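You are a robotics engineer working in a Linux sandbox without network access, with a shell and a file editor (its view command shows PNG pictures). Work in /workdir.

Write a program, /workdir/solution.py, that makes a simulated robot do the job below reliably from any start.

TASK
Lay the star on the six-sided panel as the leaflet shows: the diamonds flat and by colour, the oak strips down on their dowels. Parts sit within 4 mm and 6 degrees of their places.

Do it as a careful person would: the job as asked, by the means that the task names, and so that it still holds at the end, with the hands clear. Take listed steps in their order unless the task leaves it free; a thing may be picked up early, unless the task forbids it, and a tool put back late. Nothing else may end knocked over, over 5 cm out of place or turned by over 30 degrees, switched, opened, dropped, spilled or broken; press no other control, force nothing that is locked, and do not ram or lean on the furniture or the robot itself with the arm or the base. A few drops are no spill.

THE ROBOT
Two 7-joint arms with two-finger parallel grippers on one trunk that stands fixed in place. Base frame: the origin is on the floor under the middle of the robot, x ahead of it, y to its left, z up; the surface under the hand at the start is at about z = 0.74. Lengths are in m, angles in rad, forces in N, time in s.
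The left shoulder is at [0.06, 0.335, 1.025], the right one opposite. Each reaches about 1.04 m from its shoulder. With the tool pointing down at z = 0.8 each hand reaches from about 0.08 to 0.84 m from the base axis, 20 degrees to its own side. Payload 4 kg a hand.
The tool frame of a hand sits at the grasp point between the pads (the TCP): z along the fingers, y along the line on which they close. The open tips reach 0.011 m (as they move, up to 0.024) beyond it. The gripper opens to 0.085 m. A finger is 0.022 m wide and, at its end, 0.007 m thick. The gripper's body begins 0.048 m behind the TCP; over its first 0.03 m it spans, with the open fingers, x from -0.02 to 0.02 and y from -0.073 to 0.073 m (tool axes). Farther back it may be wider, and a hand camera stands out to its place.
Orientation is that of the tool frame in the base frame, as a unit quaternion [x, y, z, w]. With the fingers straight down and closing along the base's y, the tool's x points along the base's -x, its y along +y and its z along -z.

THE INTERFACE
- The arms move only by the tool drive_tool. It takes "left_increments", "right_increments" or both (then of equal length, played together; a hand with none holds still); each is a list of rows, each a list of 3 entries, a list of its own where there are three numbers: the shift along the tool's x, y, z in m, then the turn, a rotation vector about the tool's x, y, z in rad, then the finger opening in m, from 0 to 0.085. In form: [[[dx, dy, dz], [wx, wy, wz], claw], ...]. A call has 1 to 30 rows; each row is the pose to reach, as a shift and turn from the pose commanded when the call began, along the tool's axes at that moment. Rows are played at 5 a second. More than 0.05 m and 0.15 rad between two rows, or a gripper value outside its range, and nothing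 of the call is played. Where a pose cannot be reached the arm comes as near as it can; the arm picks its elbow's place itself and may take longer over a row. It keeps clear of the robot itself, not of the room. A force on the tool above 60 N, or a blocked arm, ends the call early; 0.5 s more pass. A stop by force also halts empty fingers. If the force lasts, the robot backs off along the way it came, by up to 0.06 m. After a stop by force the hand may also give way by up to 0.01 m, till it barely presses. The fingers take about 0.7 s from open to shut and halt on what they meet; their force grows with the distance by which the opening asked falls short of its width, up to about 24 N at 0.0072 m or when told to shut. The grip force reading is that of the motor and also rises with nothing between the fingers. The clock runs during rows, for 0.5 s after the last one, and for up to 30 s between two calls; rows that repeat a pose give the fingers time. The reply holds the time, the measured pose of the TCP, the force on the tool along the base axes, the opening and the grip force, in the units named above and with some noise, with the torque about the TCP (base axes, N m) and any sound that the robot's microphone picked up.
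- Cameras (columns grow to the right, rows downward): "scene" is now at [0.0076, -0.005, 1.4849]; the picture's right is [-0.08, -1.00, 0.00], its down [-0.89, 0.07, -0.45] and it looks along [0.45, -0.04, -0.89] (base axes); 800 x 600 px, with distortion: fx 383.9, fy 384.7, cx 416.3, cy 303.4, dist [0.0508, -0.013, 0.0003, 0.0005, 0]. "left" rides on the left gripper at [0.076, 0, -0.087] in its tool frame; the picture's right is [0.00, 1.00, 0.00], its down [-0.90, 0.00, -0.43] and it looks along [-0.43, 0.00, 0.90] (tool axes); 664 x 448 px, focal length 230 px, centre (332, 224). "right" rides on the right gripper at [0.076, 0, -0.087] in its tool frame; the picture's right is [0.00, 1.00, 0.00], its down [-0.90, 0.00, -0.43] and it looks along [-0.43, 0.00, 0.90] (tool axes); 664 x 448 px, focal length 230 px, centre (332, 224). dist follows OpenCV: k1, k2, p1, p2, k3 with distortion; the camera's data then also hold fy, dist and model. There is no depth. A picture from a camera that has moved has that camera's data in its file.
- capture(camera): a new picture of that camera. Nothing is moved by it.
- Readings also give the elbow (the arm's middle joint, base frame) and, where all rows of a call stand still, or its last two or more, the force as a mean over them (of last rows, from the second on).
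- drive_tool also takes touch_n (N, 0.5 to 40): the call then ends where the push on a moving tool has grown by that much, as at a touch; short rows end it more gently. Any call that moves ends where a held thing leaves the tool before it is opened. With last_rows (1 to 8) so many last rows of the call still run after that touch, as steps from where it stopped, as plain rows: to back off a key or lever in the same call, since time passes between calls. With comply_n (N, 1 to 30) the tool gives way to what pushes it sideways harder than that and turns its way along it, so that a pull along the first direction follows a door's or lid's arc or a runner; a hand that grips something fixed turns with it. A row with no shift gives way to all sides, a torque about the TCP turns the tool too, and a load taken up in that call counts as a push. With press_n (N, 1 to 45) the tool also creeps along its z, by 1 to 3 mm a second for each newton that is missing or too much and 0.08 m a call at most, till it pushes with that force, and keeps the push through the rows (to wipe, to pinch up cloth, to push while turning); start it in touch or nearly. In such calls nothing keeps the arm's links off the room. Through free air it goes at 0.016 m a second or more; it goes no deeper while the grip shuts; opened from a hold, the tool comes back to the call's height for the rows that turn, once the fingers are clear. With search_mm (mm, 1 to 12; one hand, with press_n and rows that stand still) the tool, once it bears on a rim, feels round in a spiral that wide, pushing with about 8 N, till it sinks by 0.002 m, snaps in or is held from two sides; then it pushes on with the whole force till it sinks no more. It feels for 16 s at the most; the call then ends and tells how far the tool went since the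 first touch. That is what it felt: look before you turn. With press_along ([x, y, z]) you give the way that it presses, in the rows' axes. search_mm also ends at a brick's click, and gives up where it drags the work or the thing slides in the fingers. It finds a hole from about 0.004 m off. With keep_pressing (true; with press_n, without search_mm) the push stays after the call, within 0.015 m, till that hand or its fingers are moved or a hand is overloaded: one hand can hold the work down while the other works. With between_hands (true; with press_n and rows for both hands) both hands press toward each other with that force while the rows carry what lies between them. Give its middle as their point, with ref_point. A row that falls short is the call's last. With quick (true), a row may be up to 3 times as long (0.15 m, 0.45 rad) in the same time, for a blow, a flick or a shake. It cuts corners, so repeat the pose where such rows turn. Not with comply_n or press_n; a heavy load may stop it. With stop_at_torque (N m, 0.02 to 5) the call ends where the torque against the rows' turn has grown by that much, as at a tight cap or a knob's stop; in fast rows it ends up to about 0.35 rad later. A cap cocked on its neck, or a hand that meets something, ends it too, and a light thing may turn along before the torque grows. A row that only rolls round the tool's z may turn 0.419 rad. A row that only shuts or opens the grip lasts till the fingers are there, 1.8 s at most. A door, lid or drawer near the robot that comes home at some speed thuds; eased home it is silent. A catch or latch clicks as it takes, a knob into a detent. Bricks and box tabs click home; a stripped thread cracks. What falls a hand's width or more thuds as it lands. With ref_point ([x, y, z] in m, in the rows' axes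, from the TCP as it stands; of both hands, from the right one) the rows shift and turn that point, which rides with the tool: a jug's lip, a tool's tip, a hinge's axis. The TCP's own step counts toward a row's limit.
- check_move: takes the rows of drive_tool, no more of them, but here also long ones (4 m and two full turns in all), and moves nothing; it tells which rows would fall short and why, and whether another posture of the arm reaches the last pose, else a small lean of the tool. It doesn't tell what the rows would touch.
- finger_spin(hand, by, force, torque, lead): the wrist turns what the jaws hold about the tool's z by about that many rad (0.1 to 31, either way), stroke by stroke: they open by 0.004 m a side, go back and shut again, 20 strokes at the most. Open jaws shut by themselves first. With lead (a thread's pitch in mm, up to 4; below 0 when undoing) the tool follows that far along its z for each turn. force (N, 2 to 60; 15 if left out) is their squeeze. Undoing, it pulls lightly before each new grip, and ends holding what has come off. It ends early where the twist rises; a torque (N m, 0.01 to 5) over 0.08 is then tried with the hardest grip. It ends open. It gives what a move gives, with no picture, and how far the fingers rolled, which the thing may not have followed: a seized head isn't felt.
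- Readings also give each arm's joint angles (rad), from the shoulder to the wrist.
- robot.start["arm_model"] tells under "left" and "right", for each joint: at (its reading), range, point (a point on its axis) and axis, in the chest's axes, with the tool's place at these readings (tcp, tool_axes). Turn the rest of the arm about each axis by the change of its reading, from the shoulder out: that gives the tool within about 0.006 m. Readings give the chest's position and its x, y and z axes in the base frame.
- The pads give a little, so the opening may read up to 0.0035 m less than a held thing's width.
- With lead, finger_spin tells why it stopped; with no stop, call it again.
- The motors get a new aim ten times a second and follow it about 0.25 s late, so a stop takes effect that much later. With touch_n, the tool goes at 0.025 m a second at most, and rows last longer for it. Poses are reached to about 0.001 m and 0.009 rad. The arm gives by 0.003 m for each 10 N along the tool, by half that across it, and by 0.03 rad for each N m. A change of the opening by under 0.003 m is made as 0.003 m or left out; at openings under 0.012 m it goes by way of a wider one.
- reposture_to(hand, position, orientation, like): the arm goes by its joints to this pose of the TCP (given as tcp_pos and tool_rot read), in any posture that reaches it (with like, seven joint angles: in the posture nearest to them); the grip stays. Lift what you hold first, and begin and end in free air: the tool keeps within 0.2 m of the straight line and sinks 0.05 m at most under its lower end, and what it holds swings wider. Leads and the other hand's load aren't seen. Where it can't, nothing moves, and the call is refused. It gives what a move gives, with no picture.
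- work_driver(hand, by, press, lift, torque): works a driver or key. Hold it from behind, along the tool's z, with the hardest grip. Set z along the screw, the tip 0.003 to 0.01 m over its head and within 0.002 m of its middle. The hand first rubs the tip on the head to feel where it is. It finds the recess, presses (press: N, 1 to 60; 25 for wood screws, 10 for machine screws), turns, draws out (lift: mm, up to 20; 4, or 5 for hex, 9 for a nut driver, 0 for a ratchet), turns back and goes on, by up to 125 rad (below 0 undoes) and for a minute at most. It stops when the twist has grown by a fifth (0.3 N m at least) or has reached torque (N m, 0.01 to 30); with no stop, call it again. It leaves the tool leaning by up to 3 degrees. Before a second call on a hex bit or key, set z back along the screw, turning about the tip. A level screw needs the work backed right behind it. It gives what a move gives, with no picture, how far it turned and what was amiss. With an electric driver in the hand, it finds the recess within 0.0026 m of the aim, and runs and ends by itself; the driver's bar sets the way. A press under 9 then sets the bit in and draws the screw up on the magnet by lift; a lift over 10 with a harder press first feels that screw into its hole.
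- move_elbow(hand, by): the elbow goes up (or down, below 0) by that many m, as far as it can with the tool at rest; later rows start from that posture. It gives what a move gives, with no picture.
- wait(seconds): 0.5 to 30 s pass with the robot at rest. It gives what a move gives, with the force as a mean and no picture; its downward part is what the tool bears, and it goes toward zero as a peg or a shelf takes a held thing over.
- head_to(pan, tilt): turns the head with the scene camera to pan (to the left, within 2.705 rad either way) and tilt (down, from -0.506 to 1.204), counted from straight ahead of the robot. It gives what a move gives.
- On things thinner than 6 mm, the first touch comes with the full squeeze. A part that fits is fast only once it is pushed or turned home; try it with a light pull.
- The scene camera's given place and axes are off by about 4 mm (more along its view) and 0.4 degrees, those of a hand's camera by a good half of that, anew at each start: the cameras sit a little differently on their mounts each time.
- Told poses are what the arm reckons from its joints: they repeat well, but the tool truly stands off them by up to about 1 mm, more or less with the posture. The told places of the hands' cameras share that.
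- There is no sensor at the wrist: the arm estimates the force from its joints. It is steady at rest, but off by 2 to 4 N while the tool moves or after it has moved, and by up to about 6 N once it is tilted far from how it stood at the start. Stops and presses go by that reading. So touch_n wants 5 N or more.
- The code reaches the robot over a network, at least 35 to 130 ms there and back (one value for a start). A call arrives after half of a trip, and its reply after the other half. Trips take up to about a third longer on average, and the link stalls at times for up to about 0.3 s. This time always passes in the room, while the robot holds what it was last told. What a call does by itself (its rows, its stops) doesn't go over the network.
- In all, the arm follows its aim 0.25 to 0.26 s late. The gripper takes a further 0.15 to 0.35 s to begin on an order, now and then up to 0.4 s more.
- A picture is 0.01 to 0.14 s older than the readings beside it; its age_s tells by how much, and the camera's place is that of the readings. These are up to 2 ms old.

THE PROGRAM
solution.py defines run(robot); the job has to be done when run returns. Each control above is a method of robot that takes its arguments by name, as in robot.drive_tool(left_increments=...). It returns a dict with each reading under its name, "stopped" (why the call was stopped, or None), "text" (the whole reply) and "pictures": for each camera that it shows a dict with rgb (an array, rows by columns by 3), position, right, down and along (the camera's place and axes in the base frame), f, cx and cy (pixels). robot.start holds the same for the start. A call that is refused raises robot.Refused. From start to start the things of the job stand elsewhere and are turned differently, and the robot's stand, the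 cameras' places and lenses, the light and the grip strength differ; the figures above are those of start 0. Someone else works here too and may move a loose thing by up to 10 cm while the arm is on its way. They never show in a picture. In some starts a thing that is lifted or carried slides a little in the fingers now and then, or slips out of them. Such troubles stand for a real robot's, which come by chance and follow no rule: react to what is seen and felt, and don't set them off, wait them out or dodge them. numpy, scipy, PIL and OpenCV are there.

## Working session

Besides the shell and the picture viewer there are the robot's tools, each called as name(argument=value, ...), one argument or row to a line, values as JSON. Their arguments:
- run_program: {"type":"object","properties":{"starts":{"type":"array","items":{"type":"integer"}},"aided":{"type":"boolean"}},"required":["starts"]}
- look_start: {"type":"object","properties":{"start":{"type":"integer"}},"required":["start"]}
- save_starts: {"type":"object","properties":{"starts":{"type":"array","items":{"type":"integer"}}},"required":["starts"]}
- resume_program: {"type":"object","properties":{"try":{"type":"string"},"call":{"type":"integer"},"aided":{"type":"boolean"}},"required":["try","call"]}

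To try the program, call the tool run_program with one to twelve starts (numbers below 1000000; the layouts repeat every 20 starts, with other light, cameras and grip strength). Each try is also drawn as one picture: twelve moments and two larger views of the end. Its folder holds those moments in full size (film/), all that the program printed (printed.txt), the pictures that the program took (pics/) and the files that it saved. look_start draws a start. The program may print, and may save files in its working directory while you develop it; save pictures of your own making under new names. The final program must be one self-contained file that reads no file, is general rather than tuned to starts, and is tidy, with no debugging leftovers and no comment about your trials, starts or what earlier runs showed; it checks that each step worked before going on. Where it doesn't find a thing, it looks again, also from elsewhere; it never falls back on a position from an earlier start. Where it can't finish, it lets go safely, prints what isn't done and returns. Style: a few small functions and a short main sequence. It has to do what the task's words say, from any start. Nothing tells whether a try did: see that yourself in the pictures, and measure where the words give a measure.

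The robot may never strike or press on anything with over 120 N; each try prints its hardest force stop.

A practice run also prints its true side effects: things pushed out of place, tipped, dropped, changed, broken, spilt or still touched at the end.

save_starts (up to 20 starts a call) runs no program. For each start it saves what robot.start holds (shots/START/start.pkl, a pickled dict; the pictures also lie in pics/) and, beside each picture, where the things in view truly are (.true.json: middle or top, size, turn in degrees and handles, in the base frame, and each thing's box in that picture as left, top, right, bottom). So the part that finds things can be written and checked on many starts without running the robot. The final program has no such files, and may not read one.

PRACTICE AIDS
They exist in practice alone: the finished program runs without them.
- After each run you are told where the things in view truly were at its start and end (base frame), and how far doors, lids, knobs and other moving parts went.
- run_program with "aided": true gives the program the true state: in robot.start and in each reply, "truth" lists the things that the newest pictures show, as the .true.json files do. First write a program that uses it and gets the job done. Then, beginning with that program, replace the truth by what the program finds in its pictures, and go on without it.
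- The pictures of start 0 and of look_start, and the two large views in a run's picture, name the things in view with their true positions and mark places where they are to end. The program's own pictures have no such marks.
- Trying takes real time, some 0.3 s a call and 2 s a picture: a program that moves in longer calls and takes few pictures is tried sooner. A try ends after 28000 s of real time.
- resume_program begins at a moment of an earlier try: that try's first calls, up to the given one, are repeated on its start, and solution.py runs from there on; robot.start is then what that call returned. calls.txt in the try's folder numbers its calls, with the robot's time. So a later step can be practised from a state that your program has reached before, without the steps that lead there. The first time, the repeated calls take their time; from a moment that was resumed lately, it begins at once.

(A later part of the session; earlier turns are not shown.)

```bash
cd /workdir && cat build.sh && sh build.sh final && wc solution.py && awk 'length>120' solution.py; grep -c DBG solution.py; cat solution.py | head -420
```

```text
cd /workdir
cat src/[a-g]_*.py src/dev.py > lib.py
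if [ "$1" = final ]; then cat src/[a-g]_*.py | grep -v '#DBG$' > solution.py; else cp lib.py solution.py; fi
python3 -c "import solution"
 1115  6965 54114 solution.py
0
"""Lays the star top of the plant stand, step by step as its leaflet shows."""
from collections import Counter
from contextlib import suppress
from dataclasses import dataclass
from itertools import product

import cv2
import numpy as np
from scipy.spatial.transform import Rotation

inv, norm = np.linalg.inv, np.linalg.norm


# ---------------------------------------------------------------- geometry (metres, degrees, 4 x 4 poses)

def frame(x=0.0, y=0.0, z=0.0, rx=0.0, ry=0.0, rz=0.0):
    """The pose with this shift and this rotation vector."""
    pose = np.eye(4)
    pose[:3, :3] = cv2.Rodrigues(np.radians([rx, ry, rz]))[0]
    pose[:3, 3] = x, y, z
    return pose


def numbers(pose):
    """The six numbers from which frame() builds this pose."""
    return np.r_[pose[:3, 3], Rotation.from_matrix(pose[:3, :3]).as_rotvec(degrees=True)]


def apply(pose, points):
    return np.asarray(points) @ pose[:3, :3].T + pose[:3, 3]


def yaw_of(pose):
    return np.degrees(np.arctan2(pose[1, 0], pose[0, 0]))


def tilt_of(pose):
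    return np.degrees(np.arccos(np.clip(pose[2, 2], -1, 1)))


def levelled(pose, most=0.0):
    """The pose with its tilt cut down to at most so much."""
    axis = np.cross(pose[:3, 2], [0, 0, 1])
    turn = axis / (norm(axis) + 1e-9) * max(tilt_of(pose) - most, 0)
    return frame(*pose[:3, 3], *turn) @ frame(*-pose[:3, 3]) @ pose


def apart(a, b):
    """The level distance between two poses."""
    return norm(a[:2, 3] - b[:2, 3])


def ramp(value, low, high):
    return np.clip((value - low) / (high - low), 0, 1)


class Prism:
    """A convex upright solid, with sample points along its edges."""

    def __init__(self, outline, low, high):
        self.outline = np.array(outline, float)
        n = len(outline)
        top, foot = np.c_[outline, np.full(n, high)], np.c_[outline, np.full(n, low)]
        sides = np.cross(np.roll(top, -1, 0) - top, [0, 0, 1])
        self.corners = np.r_[top, foot]
        self.normals = np.r_[sides / norm(sides, axis=1)[:, None], [[0, 0, 1], [0, 0, -1]]]
        self.offsets = (self.corners @ self.normals.T).max(0)
        points, along, faces = [], [], []
        for i in range(n):
            j = (i + 1) % n
            for a, b, pair in (top[i], top[j], (i, n)), (foot[i], foot[j], (i, n + 1)), (top[j], foot[j], (i, j)):
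                count = int(np.sqrt(norm(b - a)) * 70)
                points += list(np.linspace(a, b, count + 2)[1:-1])
                along += [(b - a) / norm(b - a)] * count
                faces += [pair] * count
        self.points, self.along, self.faces = np.array(points), np.array(along), np.array(faces)
        self.on_rim = self.faces[:, 1] == n
        self.rim = self.points[self.on_rim]

    def distance(self, pose, points):
        """How far each point lies outside the solid (below 0: inside)."""
        return (apply(inv(pose), points) @ self.normals.T - self.offsets).max(-1)

    def hides(self, pose, eye, points, margin):
        """Which points the solid, grown by the margin, hides from the eye."""
        back = inv(pose)
        start = apply(back, eye)
        rate = (apply(back, points) - start) @ self.normals.T + 1e-12
        reach = (self.offsets + margin - self.normals @ start) / rate
        return np.where(rate < 0, reach, 0).max(1) < np.where(rate > 0, reach, 1).min(1).clip(None, 1)


def box(x, ys, low, high):
    return Prism([(-x, min(ys)), (x, min(ys)), (x, max(ys)), (-x, max(ys))], low, high)


# ---------------------------------------------------------------- the kit and the gripper

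THICK = 0.016
BROAD = 0.0408      # a diamond's width from side to side
DOWEL_HEIGHT = 0.008
PANEL = Prism([apply(frame(rz=30 + 60 * k), [0.1147, 0, 0])[:2] for k in range(6)], -0.012, 0)
DIAMOND = Prism([(0.0353, 0.0204), (-0.0118, 0.0204), (-0.0353, -0.0204), (0.0118, -0.0204)], -THICK / 2, THICK / 2)
# The top of a diamond that stands on edge.
ON_EDGE = Prism([(0.0353, 0.008), (-0.0118, 0.008), (-0.0118, -0.008), (0.0353, -0.008)], 0, BROAD / 2)
STRIP = Prism([(0.057, 0.008), (-0.057, 0.008), (-0.0478, -0.008), (0.0478, -0.008)], -THICK / 2, THICK / 2)
DOWN = frame(ry=180)
CAMERA_PLACE = 0.076, 0, -0.087
ARM, WRIST = 0.726, 0.33    # from the shoulder to the wrist with the elbow a little bent, and on to the pads
POSTURE = [-0.3, 0.4, -0.4, 1.7, 0.2, 1.1, 2.0]    # joint angles with the elbow up and the wrist free to turn


def shape_of(kind):
    return {"panel": PANEL, "oak": STRIP}.get(kind, DIAMOND)


def tip_reach(width):
    """How far the fingertips reach beyond the tool's centre at this opening."""
    return np.interp(width, [0.02, 0.041, 0.06, 0.085], [0.024, 0.023, 0.0195, 0.011])


def fingers(width):
    """The two fingers as boxes in the tool's frame."""
    tip = tip_reach(width)
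    tiers = (0.011, 0.0075, tip), (0.013, 0.014, tip - 0.02), (0.02, 0.035, tip - 0.04)
    return [box(x, (s * width / 2, s * (width / 2 + thick)), -0.06, end) for x, thick, end in tiers for s in (1, -1)]


PALM = box(0.02, (-0.075, 0.075), -0.1, -0.045)


# ---------------------------------------------------------------- seeing

GREY = 100, 100, 100    # how the mat under the panel looks, until a camera has seen it


class View:
    """A picture with its camera. The mount corrects the camera's told place; the tool's fingers hide part of it."""

    def __init__(self, picture, mount=np.eye(4), grey=GREY, tool=None, width=0.0):
        self.told = frame(*picture["position"])
        axes = np.c_[picture["right"], picture["down"], picture["along"]]
        self.told[:3, :3] = Rotation.from_matrix(axes).as_matrix()
        self.pose, self.grey = self.told @ mount, np.array(grey, np.float32)
        self.focal = np.array([picture["f"], picture.get("fy", picture["f"])])
        self.centre = np.array([picture["cx"], picture["cy"]]) - 0.5
        self.radial = picture.get("dist", [0, 0])[:2]
        self.image = cv2.GaussianBlur(picture["rgb"].astype(np.float32), (0, 0), 0.6)
        self.tool = tool
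        self.hiders = [] if tool is None else [(solid, tool, 0.001) for solid in [PALM, *fingers(width)]]

    def pixels(self, local):
        flat = local[..., :2] / np.maximum(local[..., 2:], 0.01)
        r2 = np.minimum((flat ** 2).sum(-1, keepdims=True), 3)
        return flat * (1 + self.radial[0] * r2 + self.radial[1] * r2 ** 2) * self.focal + self.centre

    def project(self, points):
        return self.pixels(apply(inv(self.pose), points))

    def sample(self, uv):
        uv = np.array(uv, np.float32, ndmin=3)
        return cv2.remap(self.image, uv[..., 0], uv[..., 1], cv2.INTER_LINEAR, borderMode=cv2.BORDER_REPLICATE)

    def sees(self, points, hiders=()):
        uv = self.project(points)
        seen = ((uv > 4) & (uv < np.array(self.image.shape[1::-1]) - 5)).all(1)
        for solid, pose, margin in [*self.hiders, *hiders]:
            seen[seen] = ~solid.hides(pose, self.pose[:3, 3], points[seen], margin)
        return seen

    def colours(self, points, hiders=()):
        """The colours of those points that can be seen."""
        return self.sample(self.project(points))[0][self.sees(points, hiders)]


def likeness(rgb, grey, kind):
    """How well colours fit a kind of part, from 0 to 1, given how the camera sees the grey mat."""
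    red, green, blue = np.moveaxis(np.log(rgb / grey * grey[1] + 3), -1, 0)
    redder, yellower = red - green, green - blue
    burnt = ramp(rgb[..., 0], 245, 252)    # where red is at the end of its range, things are redder than they look
    teal, orange = ramp(-redder, 0.25, 0.45), ramp(redder - 0.6 * yellower, 0.1, 0.16)
    if kind == "cream":
        white = np.maximum(ramp(rgb[..., 1], 235, 250), 0.65 * ramp(rgb[..., 1] / grey[1], 1.95, 2.15))    # as in glare
        pale = np.maximum(ramp(yellower, 0.08, 0.13), white) * ramp(-yellower - 0.06 * burnt, -0.33, -0.27)
        return pale * ramp(-redder, -0.17, -0.12) * ramp(redder, -0.25, -0.15)
    if kind == "oak":
        return ramp(np.maximum(redder, 0.7 * yellower * burnt) + yellower, 0.6, 0.74) * (1 - orange)
    if kind == "orange":
        return np.maximum(orange, 0.65 * burnt * (0.235 < yellower) * (yellower < 0.4))
    return {"teal": teal, "blue": ramp(-yellower, 0.08, 0.17) * (1 - teal), "panel": ramp(rgb.max(-1), 60, 150)}[kind]


def spot(view, kinds, centre, half, hiders=(), cell=0.002, on_edge=False):
    """Rough poses of things whose tops lie in a level square: (score, kind, pose), best first."""
    ticks = np.arange(-half, half, cell)
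    grid = np.stack(np.meshgrid(ticks, ticks, 0.0, indexing="ij"), -1)[:, :, 0] + centre
    seen = view.sees(grid.reshape(-1, 3), hiders).reshape(grid.shape[:2])
    rgb = view.sample(view.project(grid))
    down, right = np.gradient(np.log(rgb + 30), axis=(0, 1))
    edges = ((down + 1j * right) ** 2).sum(-1)
    edges = edges / (abs(edges) + 0.003) * cv2.erode(seen.astype(np.uint8), None)
    layers = [cv2.GaussianBlur(part.astype(np.float32), (0, 0), 0.8) for part in (edges.real, edges.imag)]
    found = []
    for kind in kinds:
        shape = ON_EDGE if on_edge else shape_of(kind)
        colour = (likeness(rgb, view.grey, kind) * seen).astype(np.float32)
        yaws = np.arange(-18, 18) * {PANEL: 60, ON_EDGE: 360}.get(shape, 180) / 36
        scores = np.array([match_outline(layers, colour, shape, yaw, cell) for yaw in yaws])
        best = scores.max(0)
        for i, j in np.argwhere((best > 0.15) & (best == cv2.dilate(best, np.ones((11, 11))))):
            top = frame(*grid[i, j], rz=yaws[scores[:, i, j].argmax()])
            found.append((best[i, j], kind, top @ frame(z=-shape.corners[0, 2], rx=90 * on_edge)))
    return sorted(found, key=lambda item: -item[0])


def match_outline(layers, colour, shape, yaw, cell):
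    """At every cell, how well the top face, turned so, meets edges along its rim and its colour within."""
    turn = frame(rz=yaw)
    radius = int(norm(shape.outline, axis=1).max() / cell) + 2
    cells = np.rint(apply(turn, shape.rim)[:, :2] / cell).astype(int) + radius
    along = apply(turn, shape.along[shape.on_rim])
    wanted = np.zeros((2 * radius + 1,) * 2, complex)
    np.add.at(wanted, tuple(cells.T), -(along[:, 0] + 1j * along[:, 1]) ** 2 / len(cells))
    face = cv2.fillConvexPoly(np.zeros(wanted.shape, np.float32), cv2.convexHull(cells[:, ::-1].astype(np.int32)), 1)
    real, imaginary, inside = (cv2.filter2D(layer, -1, kernel, borderType=cv2.BORDER_CONSTANT) for layer, kernel in
                               zip([*layers, colour], (wanted.real, wanted.imag, face / face.sum())))
    return (real + imaginary) * inside


def match_edges(view, shape, seen_as, reach, hiders):
    """For a shape posed in the camera's frame: its edge points in sight, their normals in the picture,
    the picture's edges within reach of them, and how clear these are."""
    eye = inv(seen_as)[:3, 3]
    breadth = (shape.normals @ eye - shape.offsets) / (eye @ eye) * view.focal[0] * THICK
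    keep = (breadth[shape.faces] > 1.5).any(1)
    keep[keep] = view.sees(apply(view.pose @ seen_as, shape.points[keep]), hiders)
    points = shape.points[keep]
    if len(points) == 0:
        return points, points[:, :2], points[:, :2], points[:, 0]
    uv = view.pixels(apply(seen_as, points))
    along = view.pixels(apply(seen_as, points + 0.001 * shape.along[keep])) - uv
    along /= norm(along, axis=1)[:, None] + 1e-9
    across = along[:, ::-1] * [-1, 1]
    steps = np.arange(-reach - 1, reach + 1.01, 0.5)
    line = uv[:, None] + steps[:, None] * across[:, None]
    profile = sum(view.sample(line + k * along[:, None]) for k in (-1.3, 0, 1.3)) / 3
    slope = norm(profile[:, 2:] - profile[:, :-2], axis=2) / (profile[:, 1:-1].max(2) + 60)
    before, mid, after = slope[:, :-2], slope[:, 1:-1], slope[:, 2:]
    peaks = np.where((mid >= before) & (mid > after), np.minimum(mid, 0.08 + 0.1 * mid), 0)
    peaks *= np.exp(-(steps[2:-2] / reach) ** 2)
    at = np.arange(len(points)), peaks.argmax(1)
    shift = steps[2:-2][at[1]] + 0.25 * ((before - after) / (before - 2 * mid + after - 1e-9))[at].clip(-1, 1)
    return points, across, uv + shift[:, None] * across, ramp(mid[at], 0.015, 0.05) * (peaks[at] > 0)


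def fit_edges(sights, spread, reaches):
    """Finds the unknowns that lay shapes' edges on those in the pictures, and how well each edge point then fits.

    A sight is (view, shape, a function from the unknowns to the shape's pose in the camera's frame, hiders).
    The spread says how far each unknown is expected to lie from 0; the reaches are search widths in pixels."""
    spread = np.array(spread, float)
    x = np.zeros(len(spread))

    def misses(values):
        return np.concatenate([((view.pixels(apply(model(values), points)) - edge) * across).sum(1)
                               for (view, _, model, _), (points, across, edge, _) in zip(sights, matches)])

    for reach in reaches:
        matches = [match_edges(view, shape, model(x), reach, hiders) for view, shape, model, hiders in sights]
        clear, miss = np.concatenate([match[3] for match in matches]), misses(x)
        slopes = np.array([(misses(x + 0.01 * step) - miss) / 0.01 for step in np.diag(spread)])
        change = np.zeros(len(x))
        for scale in reach / np.array([2, 4, 5, 5]):
            weighted = slopes * clear / (1 + ((miss + change @ slopes) / scale) ** 2) / (reach / 2) ** 2
            change = np.linalg.solve(weighted @ slopes.T + np.eye(len(x)), -weighted @ miss - x / spread)
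        x = x + change * spread
    return x, clear * np.exp(-(misses(x) / 0.9) ** 2)


def fit_pose(views, shape, guess, spread, hiders=(), reaches=(6, 4, 2.5, 2)):
    sights = [(view, shape, lambda x, seen=inv(view.pose) @ guess: seen @ frame(*x), hiders) for view in views]
    x, fits = fit_edges(sights, spread, reaches)
    return guess @ frame(*x), fits


# ---------------------------------------------------------------- telling how a part lies

@dataclass(eq=False)
class Part:
    kind: str
    pose: np.ndarray
    echoes: tuple = ()      # other poses in which the same thing was spotted

    @property
    def shape(self):
        return shape_of(self.kind)

    @property
    def width(self):
        return THICK if self.kind == "oak" or self.roll % 180 else BROAD

    @property
    def height(self):
        return BROAD if self.kind != "oak" and self.roll % 180 else THICK

    @property
    def roll(self):
        """The quarter turns about its x, which runs along a side, that bring the face now on top to +z."""
        return max((0, 90, 180, -90), key=lambda angle: (self.pose @ frame(rx=angle))[2, 2])

    @property
    def upright(self):
        return self.pose @ frame(rx=self.roll)

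    @property
    def twins(self):
        """The poses that amount to the same."""
        return [self.pose] if self.kind == "oak" else [self.pose, self.pose @ frame(rz=180)]

    def count_near(self, poses):
        return sum(apart(self.pose, pose) < 0.025 for pose in poses)


def merit(fits):
    return (fits - 0.35).sum()


def best_fit(views, shape, guesses, spread, hiders, reaches=(8, 5, 3, 2)):
    """The pose and the fits of the best edge fit from several guesses."""
    trials = [fit_pose(views, shape, guess, spread, hiders, reaches) for guess in guesses]
    return max(trials, key=lambda trial: merit(trial[1]))


def edge_share(views, part, hiders=()):
    """How much of the part's edges lies where it should, or 0 if any one view shows too little of them."""
    fits = [fit_pose([view], part.shape, part.pose, np.full(6, 1e-4), hiders, (2,))[1] for view in views]
    enough = all(fit.sum() >= 0.35 * len(fit) for fit in fits) and sum(map(np.sum, fits)) > 20
    return np.concatenate(fits).mean() if enough else 0


def shows(views, part, hiders):
    """Whether the part is really there, by its edges and by the colour of its upper face, glare apart."""
    face = apply(part.upright, (part.shape if part.height == THICK else ON_EDGE).rim * [0.5, 0.6, 1])
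    colours = [(view.colours(face, hiders), view.grey) for view in views]
    like = [likeness(rgb[(rgb.max(1) < 250) | (part.kind == "cream")], grey, part.kind) for rgb, grey in colours]
    colour = np.concatenate([*like, np.full(5, 0.4)]).mean()    # a face all in glare speaks neither for nor against
    edges = edge_share(views, part, hiders)
    return edges + colour / 2 > 0.76 and (colour > 0.2 or part.kind == "oak")


def hole_marks(view, pose):
    """For each hole of a strip that should be in sight, how uneven the wood is there."""
    sight = apply(inv(pose), view.pose[:3, 3])
    patch = np.array([[(x, y, -THICK / 2) for x in np.linspace(-0.008, 0.008, 17)] for y in (-0.002, 0, 0.002)])
    for hole in apply(pose, [patch - [0.03, 0, 0], patch + [0.03, 0, 0]]):
        if -sight[2] > 0.2 * norm(sight) and view.sees(hole.reshape(-1, 3)).all():
            shade = np.log(view.sample(view.project(hole)).mean(-1) + 10)
            yield np.std(shade - np.linspace(shade[:, 0], shade[:, -1], 17).T)


def search_pose(views, part, hiders):
    """Fits a part spotted in the first view, from ever more guesses until its edges agree with all views."""
    starts, dice = [part.pose, *part.echoes], np.random.default_rng(0)
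    turns = [frame(rx=angle) for angle in ((0, 90, 180, -90) if part.kind == "oak" else (0, 0))]
    spread = np.array([0.003, 0.003, 0.003, 18, 10 if part.kind == "oak" else 18, 5])
    pose = part.pose
    for attempt in range(6 + 5 * len(starts)):
        start, scatter = starts[attempt % len(starts)], 1.3 * (attempt > 0)
        ray = start[:3, 3] - views[0].pose[:3, 3]
        wide = [frame(*ray / ray[2] * rise) @ start @ frame(*dice.normal(0, scatter, 6) * spread) @ turn
                for rise in np.linspace(-0.009, 0.027, 5) for turn in turns]
        found = best_fit(views, part.shape, wide, 1.3 * spread, hiders, (14, 10, 7, 5, 3, 2))[0]
        for _ in range(3):
            near = [found @ frame(*dice.normal(0, 0.5, 6) * spread) @ turn for turn in turns]
            found = best_fit(views, part.shape, [found, *near], spread, hiders)[0]
        pose, fits = best_fit(views, part.shape, [pose, found], spread, hiders, (3, 2))
        if fits.sum() > 0.75 * len(fits):
            break
    return pose, fits


def measure(views, part, hiders):
    """The exact pose of a part spotted in the first view, or None. A strip's -z is the face with the holes."""
    pose, fits = search_pose(views, part, hiders)

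    def aptness(side):
        marks = [mark for view in views for mark in hole_marks(view, side.pose) if part.kind == "oak"]
        holes = sum(mark - (0.15 if side.roll == 180 else 0.04) for mark in marks)
        return holes + side.upright[2, 2] + 0.001 * side.pose[2, 2]

    flip = frame(ry=180) if part.kind == "oak" else frame(rz=60) @ frame(rx=180)    # it has the same outline either way
    found = max(Part(part.kind, pose), Part(part.kind, pose @ flip), key=aptness)
    return found.pose if fits.sum() > 0.5 * len(fits) and shows(views, found, hiders) else None


# ---------------------------------------------------------------- moving

class Trouble(Exception):
    """A step did not work; the job looks again and retries."""


class Hand:
    def __init__(self, robot, side):
        self.robot, self.side, self.reply = robot, side, robot.start
        self.sign = 1 if side == "left" else -1
        self.shoulder = np.array([0.06, self.sign * 0.335, 1.025])
        self.opening, self.mount, self.grey = 0.085, np.eye(4), GREY
        self.ready = False      # whether its camera has been calibrated
        self.cramped = True     # whether the arm may be in a posture that hinders it
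        self.held = None        # the part between the fingers, posed in the tool's frame

    def read(self, name):
        return np.array(self.reply[f"{self.side}_{name}"])

    @property
    def pose(self):
        pose = frame(*self.read("tcp_pos"))
        pose[:3, :3] = Rotation.from_quat(self.read("tool_rot")).as_matrix()
        return pose
```

```bash
cd /workdir && sed -n 420,780p solution.py
```

```text
    def heading(self, pose):
        """The way the camera faces, counted within the wrist's one turn of travel."""
        return self.sign * ((self.sign * yaw_of(pose @ DOWN) + 60) % 360 - 60)

    def strain(self, pose):
        """How ill the pose suits the wrist, whose travel is shorter far out on the hand's own side."""
        turned = self.sign * self.heading(pose)
        spare = min(turned + 36 - 135 * max(self.sign * pose[1, 3] - 0.22, 0), 277 - turned)
        return abs(turned - 80) / 200 + max(20 - spare, 0) / 10 + 20 * (spare < 0)

    def lean(self, pose):
        """The turn towards the shoulder that the tool needs for the arm to reach this far."""
        inward = self.shoulder - apply(pose, [0, 0, 0.02])
        far, axis = norm(inward), np.cross(inward, pose[:3, 2])
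        cosines = -pose[:3, 2] @ inward / far, (far ** 2 + WRIST ** 2 - ARM ** 2) / (2 * far * WRIST)
        angle, allowed = np.degrees(np.arccos(np.clip(cosines, -1, 1)))
        return max(angle - allowed, 0) * axis / (norm(axis) + 1e-9)

    def reachable(self, pose):
        pads = apply(pose, [0, 0, 0.02])
        return frame(*pads, *self.lean(pose)) @ frame(*-pads) @ pose

    def path(self, goals, step):
        """Poses along straight lines through the goals, never turning through the wrist's stop."""
        def unwrapped(pose):
            heading = self.heading(pose)
            return np.r_[pose[:3, 3], numbers(frame(rz=-heading) @ pose @ DOWN)[3:], heading]

        corners, poses = [unwrapped(pose) for pose in (self.pose, *map(self.reachable, goals))], []
        for start, end in zip(corners, corners[1:]):
            way = end - start
            count = int(max(norm(way[:3]) / step, (norm(way[3:6]) + abs(way[6])) / 7.5)) + 1
            poses += [frame(*p[:3], rz=p[6]) @ frame(0, 0, 0, *p[3:6]) @ DOWN
                      for p in np.linspace(start, end, count + 1)[1:]]
        return poses

    def move(self, *goals, step=0.04, dwell=1, **options):
        """Drives through the goals, leaning where they are far; False if the hand was stopped or fell short."""
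        origin, poses = self.pose, self.path(goals, step)
        poses += poses[-1:] * dwell
        for chunk in np.array_split(np.array(poses), (len(poses) + 22) // 23):
            rows = [numbers(inv(origin) @ pose) for pose in chunk]
            rows = [[row[:3].tolist(), np.radians(row[3:]).tolist(), float(self.opening)] for row in rows]
            self.reply = self.robot.drive_tool(**{f"{self.side}_increments": rows}, **options)
            origin = chunk[-1]
            left_over = numbers(inv(self.pose) @ origin)
            if self.reply["stopped"] or norm(left_over[:3]) > 0.008 or norm(left_over[3:]) > 3:
                return False
        return True

    def grip(self, opening):
        self.opening = opening
        self.move(self.pose, dwell=4)

    def holds(self):
        return self.opening == 0 and self.read("width") > 0.008

    def look(self):
        """A view from the hand's camera, placed by the tool so that both share the arm's error."""
        picture = self.robot.capture(camera=self.side)["pictures"][self.side]
        picture = dict(picture, position=apply(self.pose, CAMERA_PLACE))
        return View(picture, self.mount, self.grey, self.pose, float(self.read("width")))


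# ---------------------------------------------------------------- the work place

def strip_at(angle):
    return Part("oak", frame(rz=angle) @ frame(0.0913, 0, THICK / 2, rz=-90))


def star_at(kind, angle):
    return Part(kind, frame(rz=angle) @ frame(0.0415, 0, THICK / 2, rz=-30))


def cream_at(angle):
    return Part("cream", frame(rz=angle) @ frame(0.0719, 0, THICK / 2, rz=60))


# The leaflet's steps 2 to 7, in the panel's frame; angles count to the left from the far side.
LEAFLET = [
    strip_at(0), strip_at(60), strip_at(-60),
    cream_at(30), cream_at(-30),
    star_at("teal", 0), star_at("orange", 60), star_at("blue", -60),
    cream_at(90), cream_at(-90), star_at("blue", 120), star_at("orange", -120), star_at("teal", 180),
    cream_at(150), cream_at(-150),
    strip_at(120), strip_at(-120), strip_at(180),
]
KIT = Counter(place.kind for place in LEAFLET)
DOWELS = np.array([apply(place.pose, [x, 0, -0.003])
                   for place in LEAFLET if place.kind == "oak" for x in (-0.03, 0.03)])


class Bench:
    """The hands, and what is known of the panel, the parts laid on it and the loose ones."""

    def __init__(self, robot):
        self.robot = robot
        self.hands = [Hand(robot, "left"), Hand(robot, "right")]
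        self.hand = self.hands[0]                       # the one at work
        self.home = self.panel = frame(0.55, 0, 0.76)   # the work area, until the panel is seen
        self.pressed = []                               # places of the leaflet where a part was felt to be down
        self.laid = []                                  # those of them where it was then seen to sit well
        self.loose = []
        self.visits = []                                # where the hands have gone for a part
        self.misses = []                                # where they found none
        self.best, self.setbacks = -1, 0                # the most parts laid so far, and the rounds since

    def next_place(self):
        return next((place for place in LEAFLET if place not in self.laid), None)

    def missing(self):
        """The kinds of which a part is unaccounted for."""
        return list(KIT - Counter(part.kind for part in [*self.laid, *self.loose]))

    def on_panel(self, part):
        return apart(part.pose, self.panel) < 0.13

    def strays(self):
        """The loose parts on the panel, the topmost first, but for sightings that have twice come to nothing."""
        parts = [part for part in self.loose if self.on_panel(part) and part.count_near(self.misses) < 2]
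        return sorted(parts, key=lambda part: -part.pose[2, 3])

    def clutter(self):
        """At every third setback, the parts of other kinds that lie on or against what the hands have gone for."""
        if self.setbacks % 3 or not self.setbacks or not self.visits:
            return []
        sought = [pose[:3, 3] for pose in self.visits[-self.setbacks:]]
        return [part for part in self.loose
                if part.kind != self.next_place().kind and part.shape.distance(part.pose, sought).min() < 0.025]

    def built(self, margin=-0.0005, but=None):
        """The panel and its parts as (shape, pose, margin)."""
        return [(PANEL, self.panel, margin)] + [(place.shape, self.panel @ place.pose, margin)
                                                for place in self.laid if place is not but]

    def clearance(self, points, but=None):
        """How far the points stay from everything known, dowels included."""
        gaps = [part.shape.distance(part.pose, points).min() for part in self.loose if part is not but]
        gaps += [shape.distance(pose, points).min() for shape, pose, _ in self.built()]
        return min(*gaps, norm(points[:, None] - apply(self.panel, DOWELS), axis=2).min() - 0.004)

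    def above(self, x, y, height, heading):
        """A tool pose pointing down, counted from where the panel first lay."""
        return frame(*self.home[:3, 3] + [x, y, height], rz=heading) @ DOWN


def travel(bench, hand, goal):
    """Up, across and down, turning only upright and well clear of the leaflet."""
    def passing(pose, back):
        pose = levelled(pose @ DOWN) @ DOWN if back else pose.copy()
        pose[2, 3] = max(pose[2, 3], bench.home[2, 3] + 0.067)
        pose[0, 3] = min(pose[0, 3], bench.home[0, 3] + 0.1) if back else pose[0, 3]
        return pose

    turning = abs(hand.heading(goal) - hand.heading(hand.pose)) > 25
    stops = [hand.pose]
    for pose in passing(hand.pose, False), passing(hand.pose, turning), passing(goal, turning), passing(goal, False):
        if norm(pose - stops[-1]) > 0.003 and norm(pose - goal) > 0.003:
            stops.append(pose)
    if not hand.move(*stops[1:], goal, step=0.03 if hand.held else 0.045, dwell=3):
        hand.cramped = not hand.reply["stopped"]
        raise Trouble(hand.reply["stopped"] or "the hand did not arrive")


def unwind(bench, hand):
    """Takes the hand into free air and has the arm go into its working posture."""
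    free = frame(0.42, hand.sign * 0.36, 1.05)
    with suppress(Trouble):
        travel(bench, hand, free @ frame(rz=hand.heading(hand.pose)) @ DOWN)
    hand.cramped = False
    turn = Rotation.from_matrix((frame(rz=hand.sign * 60) @ DOWN)[:3, :3])
    hand.reply = bench.robot.reposture_to(hand=hand.side, position=free[:3, 3].tolist(),
                                          orientation=turn.as_quat().tolist(), like=POSTURE)


def withdraw(hand):
    """Draws the fingers straight back from whatever they were at, and brings the tool upright."""
    back = hand.pose @ frame(z=-0.02)
    hand.move(back, levelled(frame(z=0.02) @ back @ DOWN) @ DOWN, step=0.015)


def park(bench, hand):
    rest = bench.above(-0.05, hand.sign * 0.42, 0.22, hand.sign * 60)
    if norm(hand.pose - rest) > 0.1:
        travel(bench, hand, rest)


def take_turn(bench, hand):
    for other in bench.hands:
        if other is not hand:
            park(bench, other)
    bench.hand = hand
    return hand


def look_from(bench, hand, stops):
    """A view from each of these tool poses, the nearest first."""
    views = []
    for stop in sorted(stops, key=lambda pose: apart(pose, hand.pose)):
        travel(bench, hand, stop)
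        views.append(hand.look())
    return views


# ---------------------------------------------------------------- finding the panel and the parts

def sight_panel(view, centre, half):
    """The rough pose of the panel, or None."""
    found = spot(view, ["panel"], centre, half, cell=0.003)
    return found[0][2] if found and found[0][0] > 0.45 else None


def find_panel(bench):
    """Looks for the bare panel with the head, both hands out of the way."""
    for hand in bench.hands:
        park(bench, hand)
    for pan in 0.0, 0.45, -0.45:
        bench.robot.head_to(pan=pan, tilt=1.05)
        pose = sight_panel(View(bench.robot.capture(camera="scene")["pictures"]["scene"]), bench.home[:3, 3], 0.4)
        if pose is not None:
            bench.home = bench.panel = pose
            return
    raise Trouble("the panel is not in sight")


def calibrate(bench, hand):
    """Learns the panel's height by touch and, from three sides of it, where the camera really sits and its grey."""
    views, guess = [], bench.panel.copy()
    hand.opening = 0.0
    for heading in hand.sign * np.array([210, 100, -10]):
        over = frame(*bench.panel[:3, 3], rz=heading)
        if len(views) == 1:
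            travel(bench, hand, over @ frame(z=0.045) @ DOWN)
            if hand.move(hand.pose @ frame(z=0.035), step=0.0015, touch_n=6):
                raise Trouble("the panel was not felt")
            guess[2, 3] = hand.pose[2, 3] - tip_reach(0)
        views += look_from(bench, hand, [over @ frame(0.04, 0, 0.11) @ DOWN])
    sights = [(view, PANEL, lambda x, told=view.told: inv(told @ frame(*x[6:])) @ guess @ frame(*x[:6]), ())
              for view in views]
    x, fits = fit_edges(sights, [0.01, 0.01, 1e-5, 0.03, 0.03, 3] + [0.004] * 3 + [0.4] * 3, (20, 12, 8, 4, 2, 2))
    if fits.sum() <= 0.75 * len(fits):
        raise Trouble("the panel's outline was not clear")
    bench.home = bench.panel = guess @ frame(*x[:6])
    mat = apply(bench.panel, PANEL.rim * [1.17, 1.17, 1])
    grey = np.median(np.concatenate([view.colours(mat, bench.built()) for view in views]), axis=0)
    hand.mount, hand.grey, hand.ready = frame(*x[6:]), grey, True


def track_panel(bench, views):
    """Refits the panel, with the strips on it, searching more widely if it has moved."""
    pieces = [Part("panel", np.eye(4))] + [place for place in bench.laid if place.kind == "oak"]
    hiders, start = bench.built(-0.0015), bench.panel
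    for wide in range(3):
        if wide == 2:
            start = sight_panel(views[0], bench.panel[:3, 3], 0.25)
            if start is None:
                break
        level = frame(*start[:2, 3], bench.home[2, 3], rz=yaw_of(start))
        sights = [(view, piece.shape, lambda x, seen=inv(view.pose) @ level, at=piece.pose: seen @ frame(*x) @ at,
                   hiders) for view in views for piece in pieces]
        spread = [0.008, 0.008, 0.0006, 0.1, 0.1, 3] if wide else [0.002, 0.002, 0.0006, 0.1, 0.1, 0.7]
        x, fits = fit_edges(sights, spread, (20, 12, 8, 4, 2.5, 2) if wide else (5, 3, 2, 2))
        if fits.sum() > max(30, 0.4 * len(fits)):
            bench.panel = level @ frame(*x)
            return
    raise Trouble("the panel is not where it was")


def enter(bench, view, spotted):
    """Enters spotted parts among the loose ones, leaving out echoes and laid parts, and returns them."""
    eye = view.pose[:3, 3]

    def overlap(a, b):
        in_line = b.shape.hides(b.pose, eye, 2 * a.pose[None, :3, 3] - eye, 0.003)[0]
        return a.kind == b.kind and (apart(a.pose, b.pose) < 0.03 or in_line)

    def is_low(part):
        return part.pose[2, 3] < bench.home[2, 3]

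    def is_laid(part):
        laid = [Part(place.kind, bench.panel @ place.pose) for place in bench.laid
                if place.kind == part.kind and not is_low(part)]
        return any(overlap(part, other) if part.roll else apart(part.pose, other.pose) < 0.02
                   and abs(part.pose[:3, 0] @ other.pose[:3, 0]) > 0.95 for other in laid)

    fresh = []
    for score, kind, pose in sorted(spotted, key=lambda item: -item[0]):
        part = Part(kind, pose)
        same = next((other for other in fresh if overlap(part, other) and not (is_low(part) and is_laid(other))), None)
        if same and score > 0.22:
            same.echoes += (pose,)
        elif score > 0.27:
            fresh.append(part)
    fresh = [part for part in fresh if not is_laid(part)]
    bench.loose = fresh + [old for old in bench.loose if not any(overlap(old, part) for part in fresh)]
    return fresh


def note_parts(bench, view, centre, half, sought=()):
    """Notes the parts seen on the board or on edge and, of the kinds sought or missing, on the panel."""
    covered = [(PANEL, bench.panel @ frame(z=0.012), 0), *bench.built(0.001)]
    standing = spot(view, sorted(KIT.keys() - {"oak"}), [*centre, bench.home[2, 3] + 0.029], half, on_edge=True)
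    spotted = [(score - 0.18, kind, pose) for score, kind, pose in standing]
    spotted += spot(view, KIT, [*centre, bench.home[2, 3] + 0.002], half, covered)
    enter(bench, view, spotted)
    kinds = sorted({*sought, *bench.missing()})
    raised = [item for rise in (0.014, 0.023, 0.032)
              for item in spot(view, kinds, bench.panel[:3, 3] + [0, 0, rise], 0.17)]
    return enter(bench, view, spotted + [item for item in raised if apart(item[2], bench.panel) < 0.14])


def survey(bench, hand, x=0.0, y=0.25):
    """Looks over the hand's side of the table from two places."""
    for ahead in 0.09, -0.04:
        travel(bench, hand, bench.above(x + ahead + 0.04, hand.sign * y, 0.2, hand.sign * 5))
        note_parts(bench, hand.look(), bench.home[:2, 3] + [x + ahead - 0.03, hand.sign * y], 0.26)


def misfit(place, pose):
    """How far a part's worst corner is from its place on the panel: sideways, and in height."""
    offs = min((apply(pose, place.shape.corners) - apply(twin, place.shape.corners) for twin in place.twins), key=norm)
    return norm(offs[:, :2], axis=1).max(), abs(offs[:, 2]).max()


def sits_well(bench, views, place):
    """Whether the views show a part of the right kind lying flat in this place."""
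    hiders, spread = bench.built(but=place), np.array([0.002, 0.002, 0.002, 1.5, 1.5, 2])
    shifts = (0, 0), (0.007, 0), (-0.007, 0), (0, 0.006), (0, -0.006)
    guesses = [bench.panel @ place.pose @ frame(*shift) for shift in shifts]
    pose = best_fit(views, place.shape, guesses, spread, hiders)[0]
    sideways, upwards = misfit(place, inv(bench.panel) @ pose)
    return shows(views, Part(place.kind, pose), hiders) and sideways < 0.0036 and upwards < 0.0065


def review(bench, hand):
    """Notes which places are well filled, looking from elsewhere when in doubt; anything else on the panel is loose."""
    withdraw(hand)
    hand.opening = 0.085
    heading, doubtful = np.clip(hand.sign * hand.heading(hand.pose), 0, 240), bench.pressed
    for turn in heading, (heading + 120) % 240:
        over = frame(*bench.panel[:3, 3], rz=hand.sign * turn)
        views = look_from(bench, hand, [over @ frame(0.035, side, 0.13) @ DOWN for side in (-0.055, 0.055)])
        track_panel(bench, views)
        bench.laid = bench.pressed
        doubtful = [place for place in doubtful if not sits_well(bench, views, place)]
        bench.laid = [place for place in bench.pressed if place not in doubtful]
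        if not doubtful:
            break
    bench.loose = [part for part in bench.loose if not bench.on_panel(part)]
    if len(bench.laid) > bench.best:
        bench.best, bench.setbacks = len(bench.laid), 0
    if bench.setbacks or bench.missing():
        note_parts(bench, views[bench.setbacks % 2], bench.panel[:2, 3], 0.24, KIT if bench.setbacks else ())


# ---------------------------------------------------------------- picking up

GRIP_DEPTH = 0.007      # fingers take a part by its upper half, so that they can stay above its neighbours
PLAY = 0.011            # how much wider than the part they open
LEVEL = 5               # a part that is tilted more is first laid flat on the board
```

```bash
cd /workdir && sed -n 780,1115p solution.py
```

```text
LEVEL = 5               # a part that is tilted more is first laid flat on the board
HOVER = 0.034           # a carried part's height over the panel


def fingertips(width):
    return np.concatenate([finger.points for finger in fingers(width)[:4]])


def choose_grasp(bench, hand, part):
    """The tool pose across the part that best suits the fingers, the camera and the arm, and the fingers' room."""
    place, tips, options = bench.next_place(), fingertips(part.width + PLAY), []
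    dice = np.random.default_rng(bench.setbacks)    # after repeated setbacks, other ways get their chance
    angles, shifts = ((0, 180), (0, 0.015, -0.015)) if part.width == THICK else ((0, 60, 180, -120), (0, 0.008, -0.008))
    depth = 0.012 if part.height == BROAD else GRIP_DEPTH - 0.001 * bool(part.roll)
    for angle, shift in product(angles, shifts):
        hold = frame(rz=angle) @ frame(shift, 0, part.height / 2 - depth + tip_reach(part.width)) @ DOWN
        square = levelled(part.upright, 30) @ hold
        lean = norm(hand.lean(square))
        grasp = hand.reachable(square) @ frame(z=0.004 * ramp(lean, 4, 16))    # a slanting grip goes deeper
        room = bench.clearance(apply(grasp, tips), part)
        camera_ahead = apply(grasp, CAMERA_PLACE)[0] - bench.home[0, 3]
        cost = 1e3 * max(0.003 - room, 0) + 50 * abs(shift) + 40 * max(camera_ahead - 0.17, 0)
        cost += 0.2 * lean + hand.strain(grasp)
        if part.kind == place.kind and not part.roll:
            cost += min(hand.strain(bench.panel @ twin @ hold) for twin in place.twins)
        options.append((cost + dice.uniform(0, 1.5) * (bench.setbacks > 1), grasp, room))
    return min(options, key=lambda option: option[0])[1:]


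def find_again(bench, view, part):
    """The part as this view shows it; right where it was seen before, a faint likeness will do."""
    fresh = note_parts(bench, view, part.pose[:2, 3], 0.17, [part.kind] if bench.on_panel(part) else [])
    near = [other for other in fresh if other.kind == part.kind and apart(other.pose, part.pose) < 0.06]
    faint = spot(view, [part.kind], part.pose[:3, 3] + [0, 0, THICK / 2], 0.08, bench.built(0.001))
    near = near or [Part(kind, pose) for _, kind, pose in faint if apart(pose, part.pose) < 0.02]
    if not near:
        raise Trouble("the part is not where it was")
    return min(near, key=lambda other: apart(other.pose, part.pose))


def inspect(bench, hand, part):
    """Finds the part afresh and measures it from two sides, ending with the open fingers over it."""
    heading = hand.heading(choose_grasp(bench, hand, part)[0])
    sides = [frame(*part.pose[:3, 3], rz=heading) @ frame(0.03, aside, 0.105) @ DOWN for aside in (-0.085, 0.085)]
    hand.opening = part.width + PLAY
    bench.loose.remove(part)
    bench.misses.append(part.pose)
    views = look_from(bench, hand, [min(sides, key=lambda pose: abs(pose[0, 3] - 0.36))])
    found = find_again(bench, views[0], part)
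    views += look_from(bench, hand, [choose_grasp(bench, hand, found)[0] @ frame(z=-0.048)])
    pose = measure(views, found, bench.built())
    if pose is None:
        raise Trouble("the part could not be made out")
    core = apply(pose, found.shape.rim * [0.5, 0.3, 0])
    if any(shape.distance(where, core).min() < 0 for shape, where, _ in bench.built()):
        raise Trouble("what was seen belongs to the panel or to a laid part")
    found.pose = pose
    bench.loose = [found, *(other for other in bench.loose if other is not found)]
    bench.misses.pop()
    if tilt_of(found.upright) < 3:
        found.pose = levelled(found.upright) @ frame(rx=-found.roll)
    elif tilt_of(found.upright) > LEVEL and found.kind == "oak":
        found.pose = found.upright    # which face is up is judged once it has been laid flat
    return found


def straddle(bench, hand, part):
    """Lowers the open fingers round the part; False if they have no room there or meet something."""
    grasp, room = choose_grasp(bench, hand, part)
    if room < -0.001:
        return False
    hand.opening = part.width + PLAY
    travel(bench, hand, grasp @ frame(z=-0.035))
    hand.move(grasp, step=0.004, touch_n=8)
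    return (inv(hand.pose) @ part.pose)[2, 3] - part.height / 2 < tip_reach(part.width) - 0.0045


def take(bench, hand, part):
    """Shuts the fingers on the part, which then lies square between the pads."""
    hand.grip(0.0)
    excess = hand.read("width") - part.width
    if not -0.004 < excess < 0.007:
        hand.grip(part.width + PLAY)
        raise Trouble("the fingers missed the part")
    bench.loose.remove(part)
    seat = inv(hand.pose) @ part.pose
    face = max(part.shape.normals @ seat[:3, :3].T, key=lambda normal: normal[1])
    seat[:3, :3], seat[1, 3] = Rotation.align_vectors([0, 1, 0], face)[0].as_matrix() @ seat[:3, :3], 0
    hand.held = Part(part.kind, seat)
    if excess > 0.001:
        raise Trouble("the part is held askew")


def check_hold(hand, views):
    """Measures how the part now sits between the pads; it counts as turned only where that fits clearly better."""
    held, trials = hand.held, []
    middle, eye = frame(*held.pose[:3, 3]), inv(views[0].pose) @ views[0].tool
    for x, z, pitch in (0, 0, 0), (0.006, 0, 0), (-0.006, 0, 0), (0, 0.004, 0), (0, 0, 1), (0, 0, 10), (0, 0, -10):
        def seat(change, start=middle @ frame(x, 0, z, ry=pitch)):
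            return start @ frame(*change) @ inv(middle) @ held.pose

        sights = [(view, held.shape, lambda change: eye @ seat(change), ()) for view in views]
        change, fits = fit_edges(sights, [0.004, 0.0005, 0.0015, 0.2, 5 if pitch else 0.2, 0.4], (7, 4, 2.5, 2))
        trials.append((merit(fits) - 0.08 * len(fits) * bool(pitch), seat(change)))
    pose = max(trials, key=lambda trial: trial[0])[1]
    if not hand.holds() or not edge_share(views[-1:], Part(held.kind, hand.pose @ pose)):
        raise Trouble("the part does not sit in the fingers as it should")
    held.pose = pose
    for view in views:
        view.hiders.append((held.shape, view.tool @ pose, 0.001))


# ---------------------------------------------------------------- putting down

def release(hand):
    """Lets go, and returns the part as it was left."""
    part = Part(hand.held.kind, hand.pose @ hand.held.pose)
    hand.grip(min(hand.read("width") + 0.007, 0.085))
    hand.held = None
    return part


def aim(bench, hand, place):
    """Looks past the held part from both sides, and returns the tool pose that seats it in its place."""
    def seating():
        tool = min((bench.panel @ twin @ inv(hand.held.pose) for twin in place.twins), key=hand.strain)
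        lowest = apply(inv(bench.panel) @ tool, fingertips(place.width))[:, 2].min()
        if tilt_of(tool @ DOWN) > 12 or lowest < 0.004:
            raise Trouble("the part needs a better grip")
        if norm(hand.lean(frame(z=0.02) @ tool)) > 0:
            raise Trouble("the place is out of this hand's reach")
        return tool

    views = look_from(bench, hand, [frame(z=HOVER) @ seating() @ frame(y=aside) for aside in (-0.025, 0.025)])
    check_hold(hand, views)
    track_panel(bench, views)
    return seating()


def lower(bench, hand, place, seated):
    """Brings the part down a little short of its place, slides it home and feels for the way in; True once it is in."""
    outward = 0.003 * place.pose[:3, 1] if place.kind == "oak" else [-0.004, 0, 0]
    short = frame(*bench.panel[:3, :3] @ outward)
    tips = apply(seated, fingertips(place.width))
    entry = frame(z=max(DOWEL_HEIGHT, bench.panel[2, 3] + THICK - tips[:, 2].min()) + 0.003) @ seated
    allowed = 0.012 if bench.clearance(tips) < 0.001 else 0.003    # the fingers may come to rest on the neighbours
    hand.move(frame(z=0.024) @ short @ seated, step=0.005, dwell=2)
    if not hand.move(short @ entry, entry, step=0.002, touch_n=8):
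        return False
    around = [apply(frame(rz=angle), [0.0016, 0, 0]) for angle in (90, 270, 30, 210, 150, 330) if place.kind == "oak"]
    for shift in [(0, 0, 0), *around]:
        hand.move(entry @ frame(*shift), step=0.004, dwell=3)
        hand.move(frame(z=-0.002) @ seated @ frame(*shift), step=0.0015, touch_n=8)
        if hand.pose[2, 3] - seated[2, 3] < allowed:
            return hand.holds()
    return False


def press_down(bench, hand, place):
    """Presses on the part at this place with the shut fingers, and notes whether it is right down."""
    over = frame(*apply(bench.panel @ place.pose, [0, 0, THICK / 2 + tip_reach(0)]), rz=hand.heading(hand.pose)) @ DOWN
    hand.move(over @ frame(z=-0.02), step=0.01)
    hand.grip(0.0)
    hand.move(over @ frame(z=0.003), step=0.003, touch_n=6)
    hand.move(hand.pose, dwell=4, press_n=12)
    bench.pressed = [other for other in bench.pressed if other is not place]
    if abs(hand.pose[2, 3] - over[2, 3]) > 0.003:
        raise Trouble("the part is not down")
    bench.pressed.append(place)


def lay(bench, hand, place):
    if not any(lower(bench, hand, place, aim(bench, hand, place)) for _ in range(2)):
        bench.misses.clear()    # something may be in the way after all
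        raise Trouble("the part would not go down")
    hand.move(hand.pose @ frame(z=-0.001))
    release(hand)
    press_down(bench, hand, place)


def drag(bench, hand, part, goal):
    """Slides a part towards a level pose with the fingertips pressed on its top."""
    start = levelled(part.upright)
    height = part.height / 2 + tip_reach(0.02)
    over = min((start @ frame(z=height, rz=turn) @ DOWN for turn in (90, -90)), key=hand.strain)
    way = (goal - start)[:2, 3]
    way *= 1 + 0.0015 / (norm(way) + 0.0005)    # the fingers give a little before the part follows
    hand.opening = 0.02 * (part.kind != "oak")
    travel(bench, hand, over @ frame(z=-0.025))
    if hand.move(over @ frame(z=0.01), step=0.002, touch_n=6):
        raise Trouble("the part was not felt")
    hand.move(frame(*way) @ hand.pose @ frame(rz=-yaw_of(inv(start) @ goal)), step=0.002, press_n=6)
    part.pose = frame(*way) @ part.pose


def make_room(bench, hand, part):
    """Drags a part away from its known neighbours; where that leaves a choice, another way each time."""
    edges, dice = apply(part.pose, part.shape.points), np.random.default_rng(len(bench.visits))
    upper = edges[edges[:, 2] > part.pose[2, 3]]
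    shifts = [frame(rz=angle) @ frame(-0.018, rz=-angle) for angle in range(0, 360, 30)]
    shift = max(shifts, key=lambda s: min(bench.clearance(apply(s, upper), part), 0.02) + dice.uniform(0, 0.003))
    withdraw(hand)
    drag(bench, hand, part, shift @ levelled(part.upright))


def put_down(bench, hand):
    """Lowers whatever the hand holds until it rests, and lets go."""
    lowest = bench.home[2, 3] - 0.025 - (hand.pose @ hand.held.pose)[2, 3]
    hand.move(frame(z=lowest) @ hand.pose, step=0.003, touch_n=6)
    bench.loose.append(release(hand))


def set_aside(bench, hand):
    """Lays the held part on a roomy spot of the board. One that stood on edge or lay on its back is set down
    tipped past its balance, so that it falls a quarter turn towards its underside."""
    roll = Part(hand.held.kind, DOWN @ hand.held.pose).roll
    seat = hand.held.pose @ frame(rx=roll)
    tipped = frame(rz=yaw_of(DOWN @ seat), z=-0.004) @ frame(rx=np.clip(roll, -51.5, 51.5))
    tools = [bench.above(x, hand.sign * y, 0, hand.sign * heading) @ DOWN @ tipped @ inv(seat)
             for x in np.arange(-0.09, 0.1, 0.02) for y in np.arange(0.2, 0.37, 0.02) for heading in (10, 90, 180)]
    bulk = np.r_[apply(seat, hand.held.shape.points * [1, 2, 1]), fingertips(hand.held.width), PALM.points]

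    def cost(tool):
        spot = Part(hand.held.kind, tool @ seat)
        awkward = hand.strain(tool) + 10 * abs(tool[0, 2]) + 3 * norm(tool[:2, 3] - [0.48, 0])
        unsure = 0.3 * spot.count_near(bench.visits) + 2 * any(apart(spot.pose, miss) < 0.09 for miss in bench.misses)
        return awkward + unsure - 150 * min(bench.clearance(apply(tool, bulk)), 0.02)

    travel(bench, hand, frame(z=0.03) @ min(tools, key=cost))
    put_down(bench, hand)


# ---------------------------------------------------------------- the job

def effort(bench, hand, part):
    """How ill it suits this hand to fetch the part and to lay it in the next place."""
    place = bench.panel @ bench.next_place().pose
    fetch, put = (frame(*pose[:2, 3], bench.home[2, 3] + 0.06) @ DOWN for pose in (part.pose, place))
    across = [max(hand.sign * (bench.home - pose)[1, 3], 0) for pose in (fetch, put)]
    change = -0.4 if bench.setbacks % 4 == 3 else 0.05    # after repeated setbacks the other hand gets a turn
    return (norm(fetch[:3, 3] - hand.shoulder) + 0.1 * norm(hand.lean(fetch)) + 2 * hand.lean(put).any()
            + 3 * across[0] + across[1] + change * (hand is not bench.hand) + 0.25 * part.count_near(bench.visits))


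def next_job(bench):
    """A hand and a part that is in the way, else the handiest part for the next place; looks around for one."""
    kind = bench.next_place().kind
    for area in (0, 0.25), (0, 0.06), (-0.08, 0.42), (0.06, 0.42), None:
        wanted = [part for part in bench.loose if part.kind == kind and (part.count_near(bench.misses) < 4 or not area)]
        parts = bench.strays()[:1] or bench.clutter() or wanted
        if parts:
            return min(product(bench.hands, parts), key=lambda job: effort(bench, *job))
        for hand in bench.hands if area else ():
            survey(bench, take_turn(bench, hand), *area)
    raise Trouble(f"no loose {kind} part is in sight")


def nudge_home(bench, hand, part):
    """Slides a part that lies flat and close to a place of its own into it; False if there is no such place."""
    pose = inv(bench.panel) @ part.pose
    for place in [*bench.pressed, bench.next_place()]:
        sideways, upwards = misfit(place, pose)
        if place.kind == part.kind and sideways < (0.006 if part.kind == "oak" else 0.016) and upwards < 0.0065:
            drag(bench, hand, part, bench.panel @ min(place.twins, key=lambda twin: norm(twin - pose)))
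            press_down(bench, hand, place)
            return True
    return False


def handle(bench, hand, part):
    """Does with one loose part what it needs next: a nudge, more room, or picking up and, if it is ready, its place."""
    bench.visits.append(part.pose)
    part, place = inspect(bench, take_turn(bench, hand), part), bench.next_place()
    if nudge_home(bench, hand, part):
        return
    if part.kind == "oak" and part.roll and not bench.on_panel(part) and part.count_near(bench.visits) < 5:
        bench.visits += [part.pose] * 5    # turning it over takes room, so any other strip comes first
        return
    if not straddle(bench, hand, part):
        make_room(bench, hand, part)
        return
    take(bench, hand, part)
    if part.kind == place.kind and tilt_of(part.pose) <= LEVEL and not bench.strays():
        lay(bench, hand, place)


def free_hand(bench, hand):
    """Sets aside a part that is still held; one that has slipped out is noted where it fell."""
    if hand.held:
        hand.grip(0.0)
        if hand.holds():
            set_aside(bench, hand)
        else:
            bench.loose.append(Part(hand.held.kind, frame(*hand.pose[:2, 3], bench.home[2, 3] - 0.004)))
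            hand.held, bench.misses = None, []


def advance(bench):
    """Checks what has been done so far and takes the next step; True once all is in place."""
    free_hand(bench, bench.hand)
    for hand in bench.hands:
        if hand.cramped:
            unwind(bench, hand)
    for hand in bench.hands:
        if not hand.ready:
            find_panel(bench)
            calibrate(bench, take_turn(bench, hand))
            survey(bench, hand)
    review(bench, bench.hand)
    if bench.next_place() is None:
        return True
    handle(bench, *next_job(bench))
    return False


def finish(bench):
    """Lets go, takes the hands away and tells what is left undone."""
    for hand in bench.hands:
        with suppress(Trouble, bench.robot.Refused):
            if hand.held:
                put_down(bench, hand)
            park(bench, hand)
    undone = Counter(place.kind for place in LEAFLET if place not in bench.laid)
    print(f"Not laid: {dict(undone)}" if undone else "The star is laid.")


def run(robot):
    bench = Bench(robot)
    while bench.setbacks < 25:
        bench.setbacks += 1
        try:
            if advance(bench):
                break
        except (Trouble, robot.Refused) as trouble:
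            print(f"Looking again: {trouble}")
    finish(bench)
```

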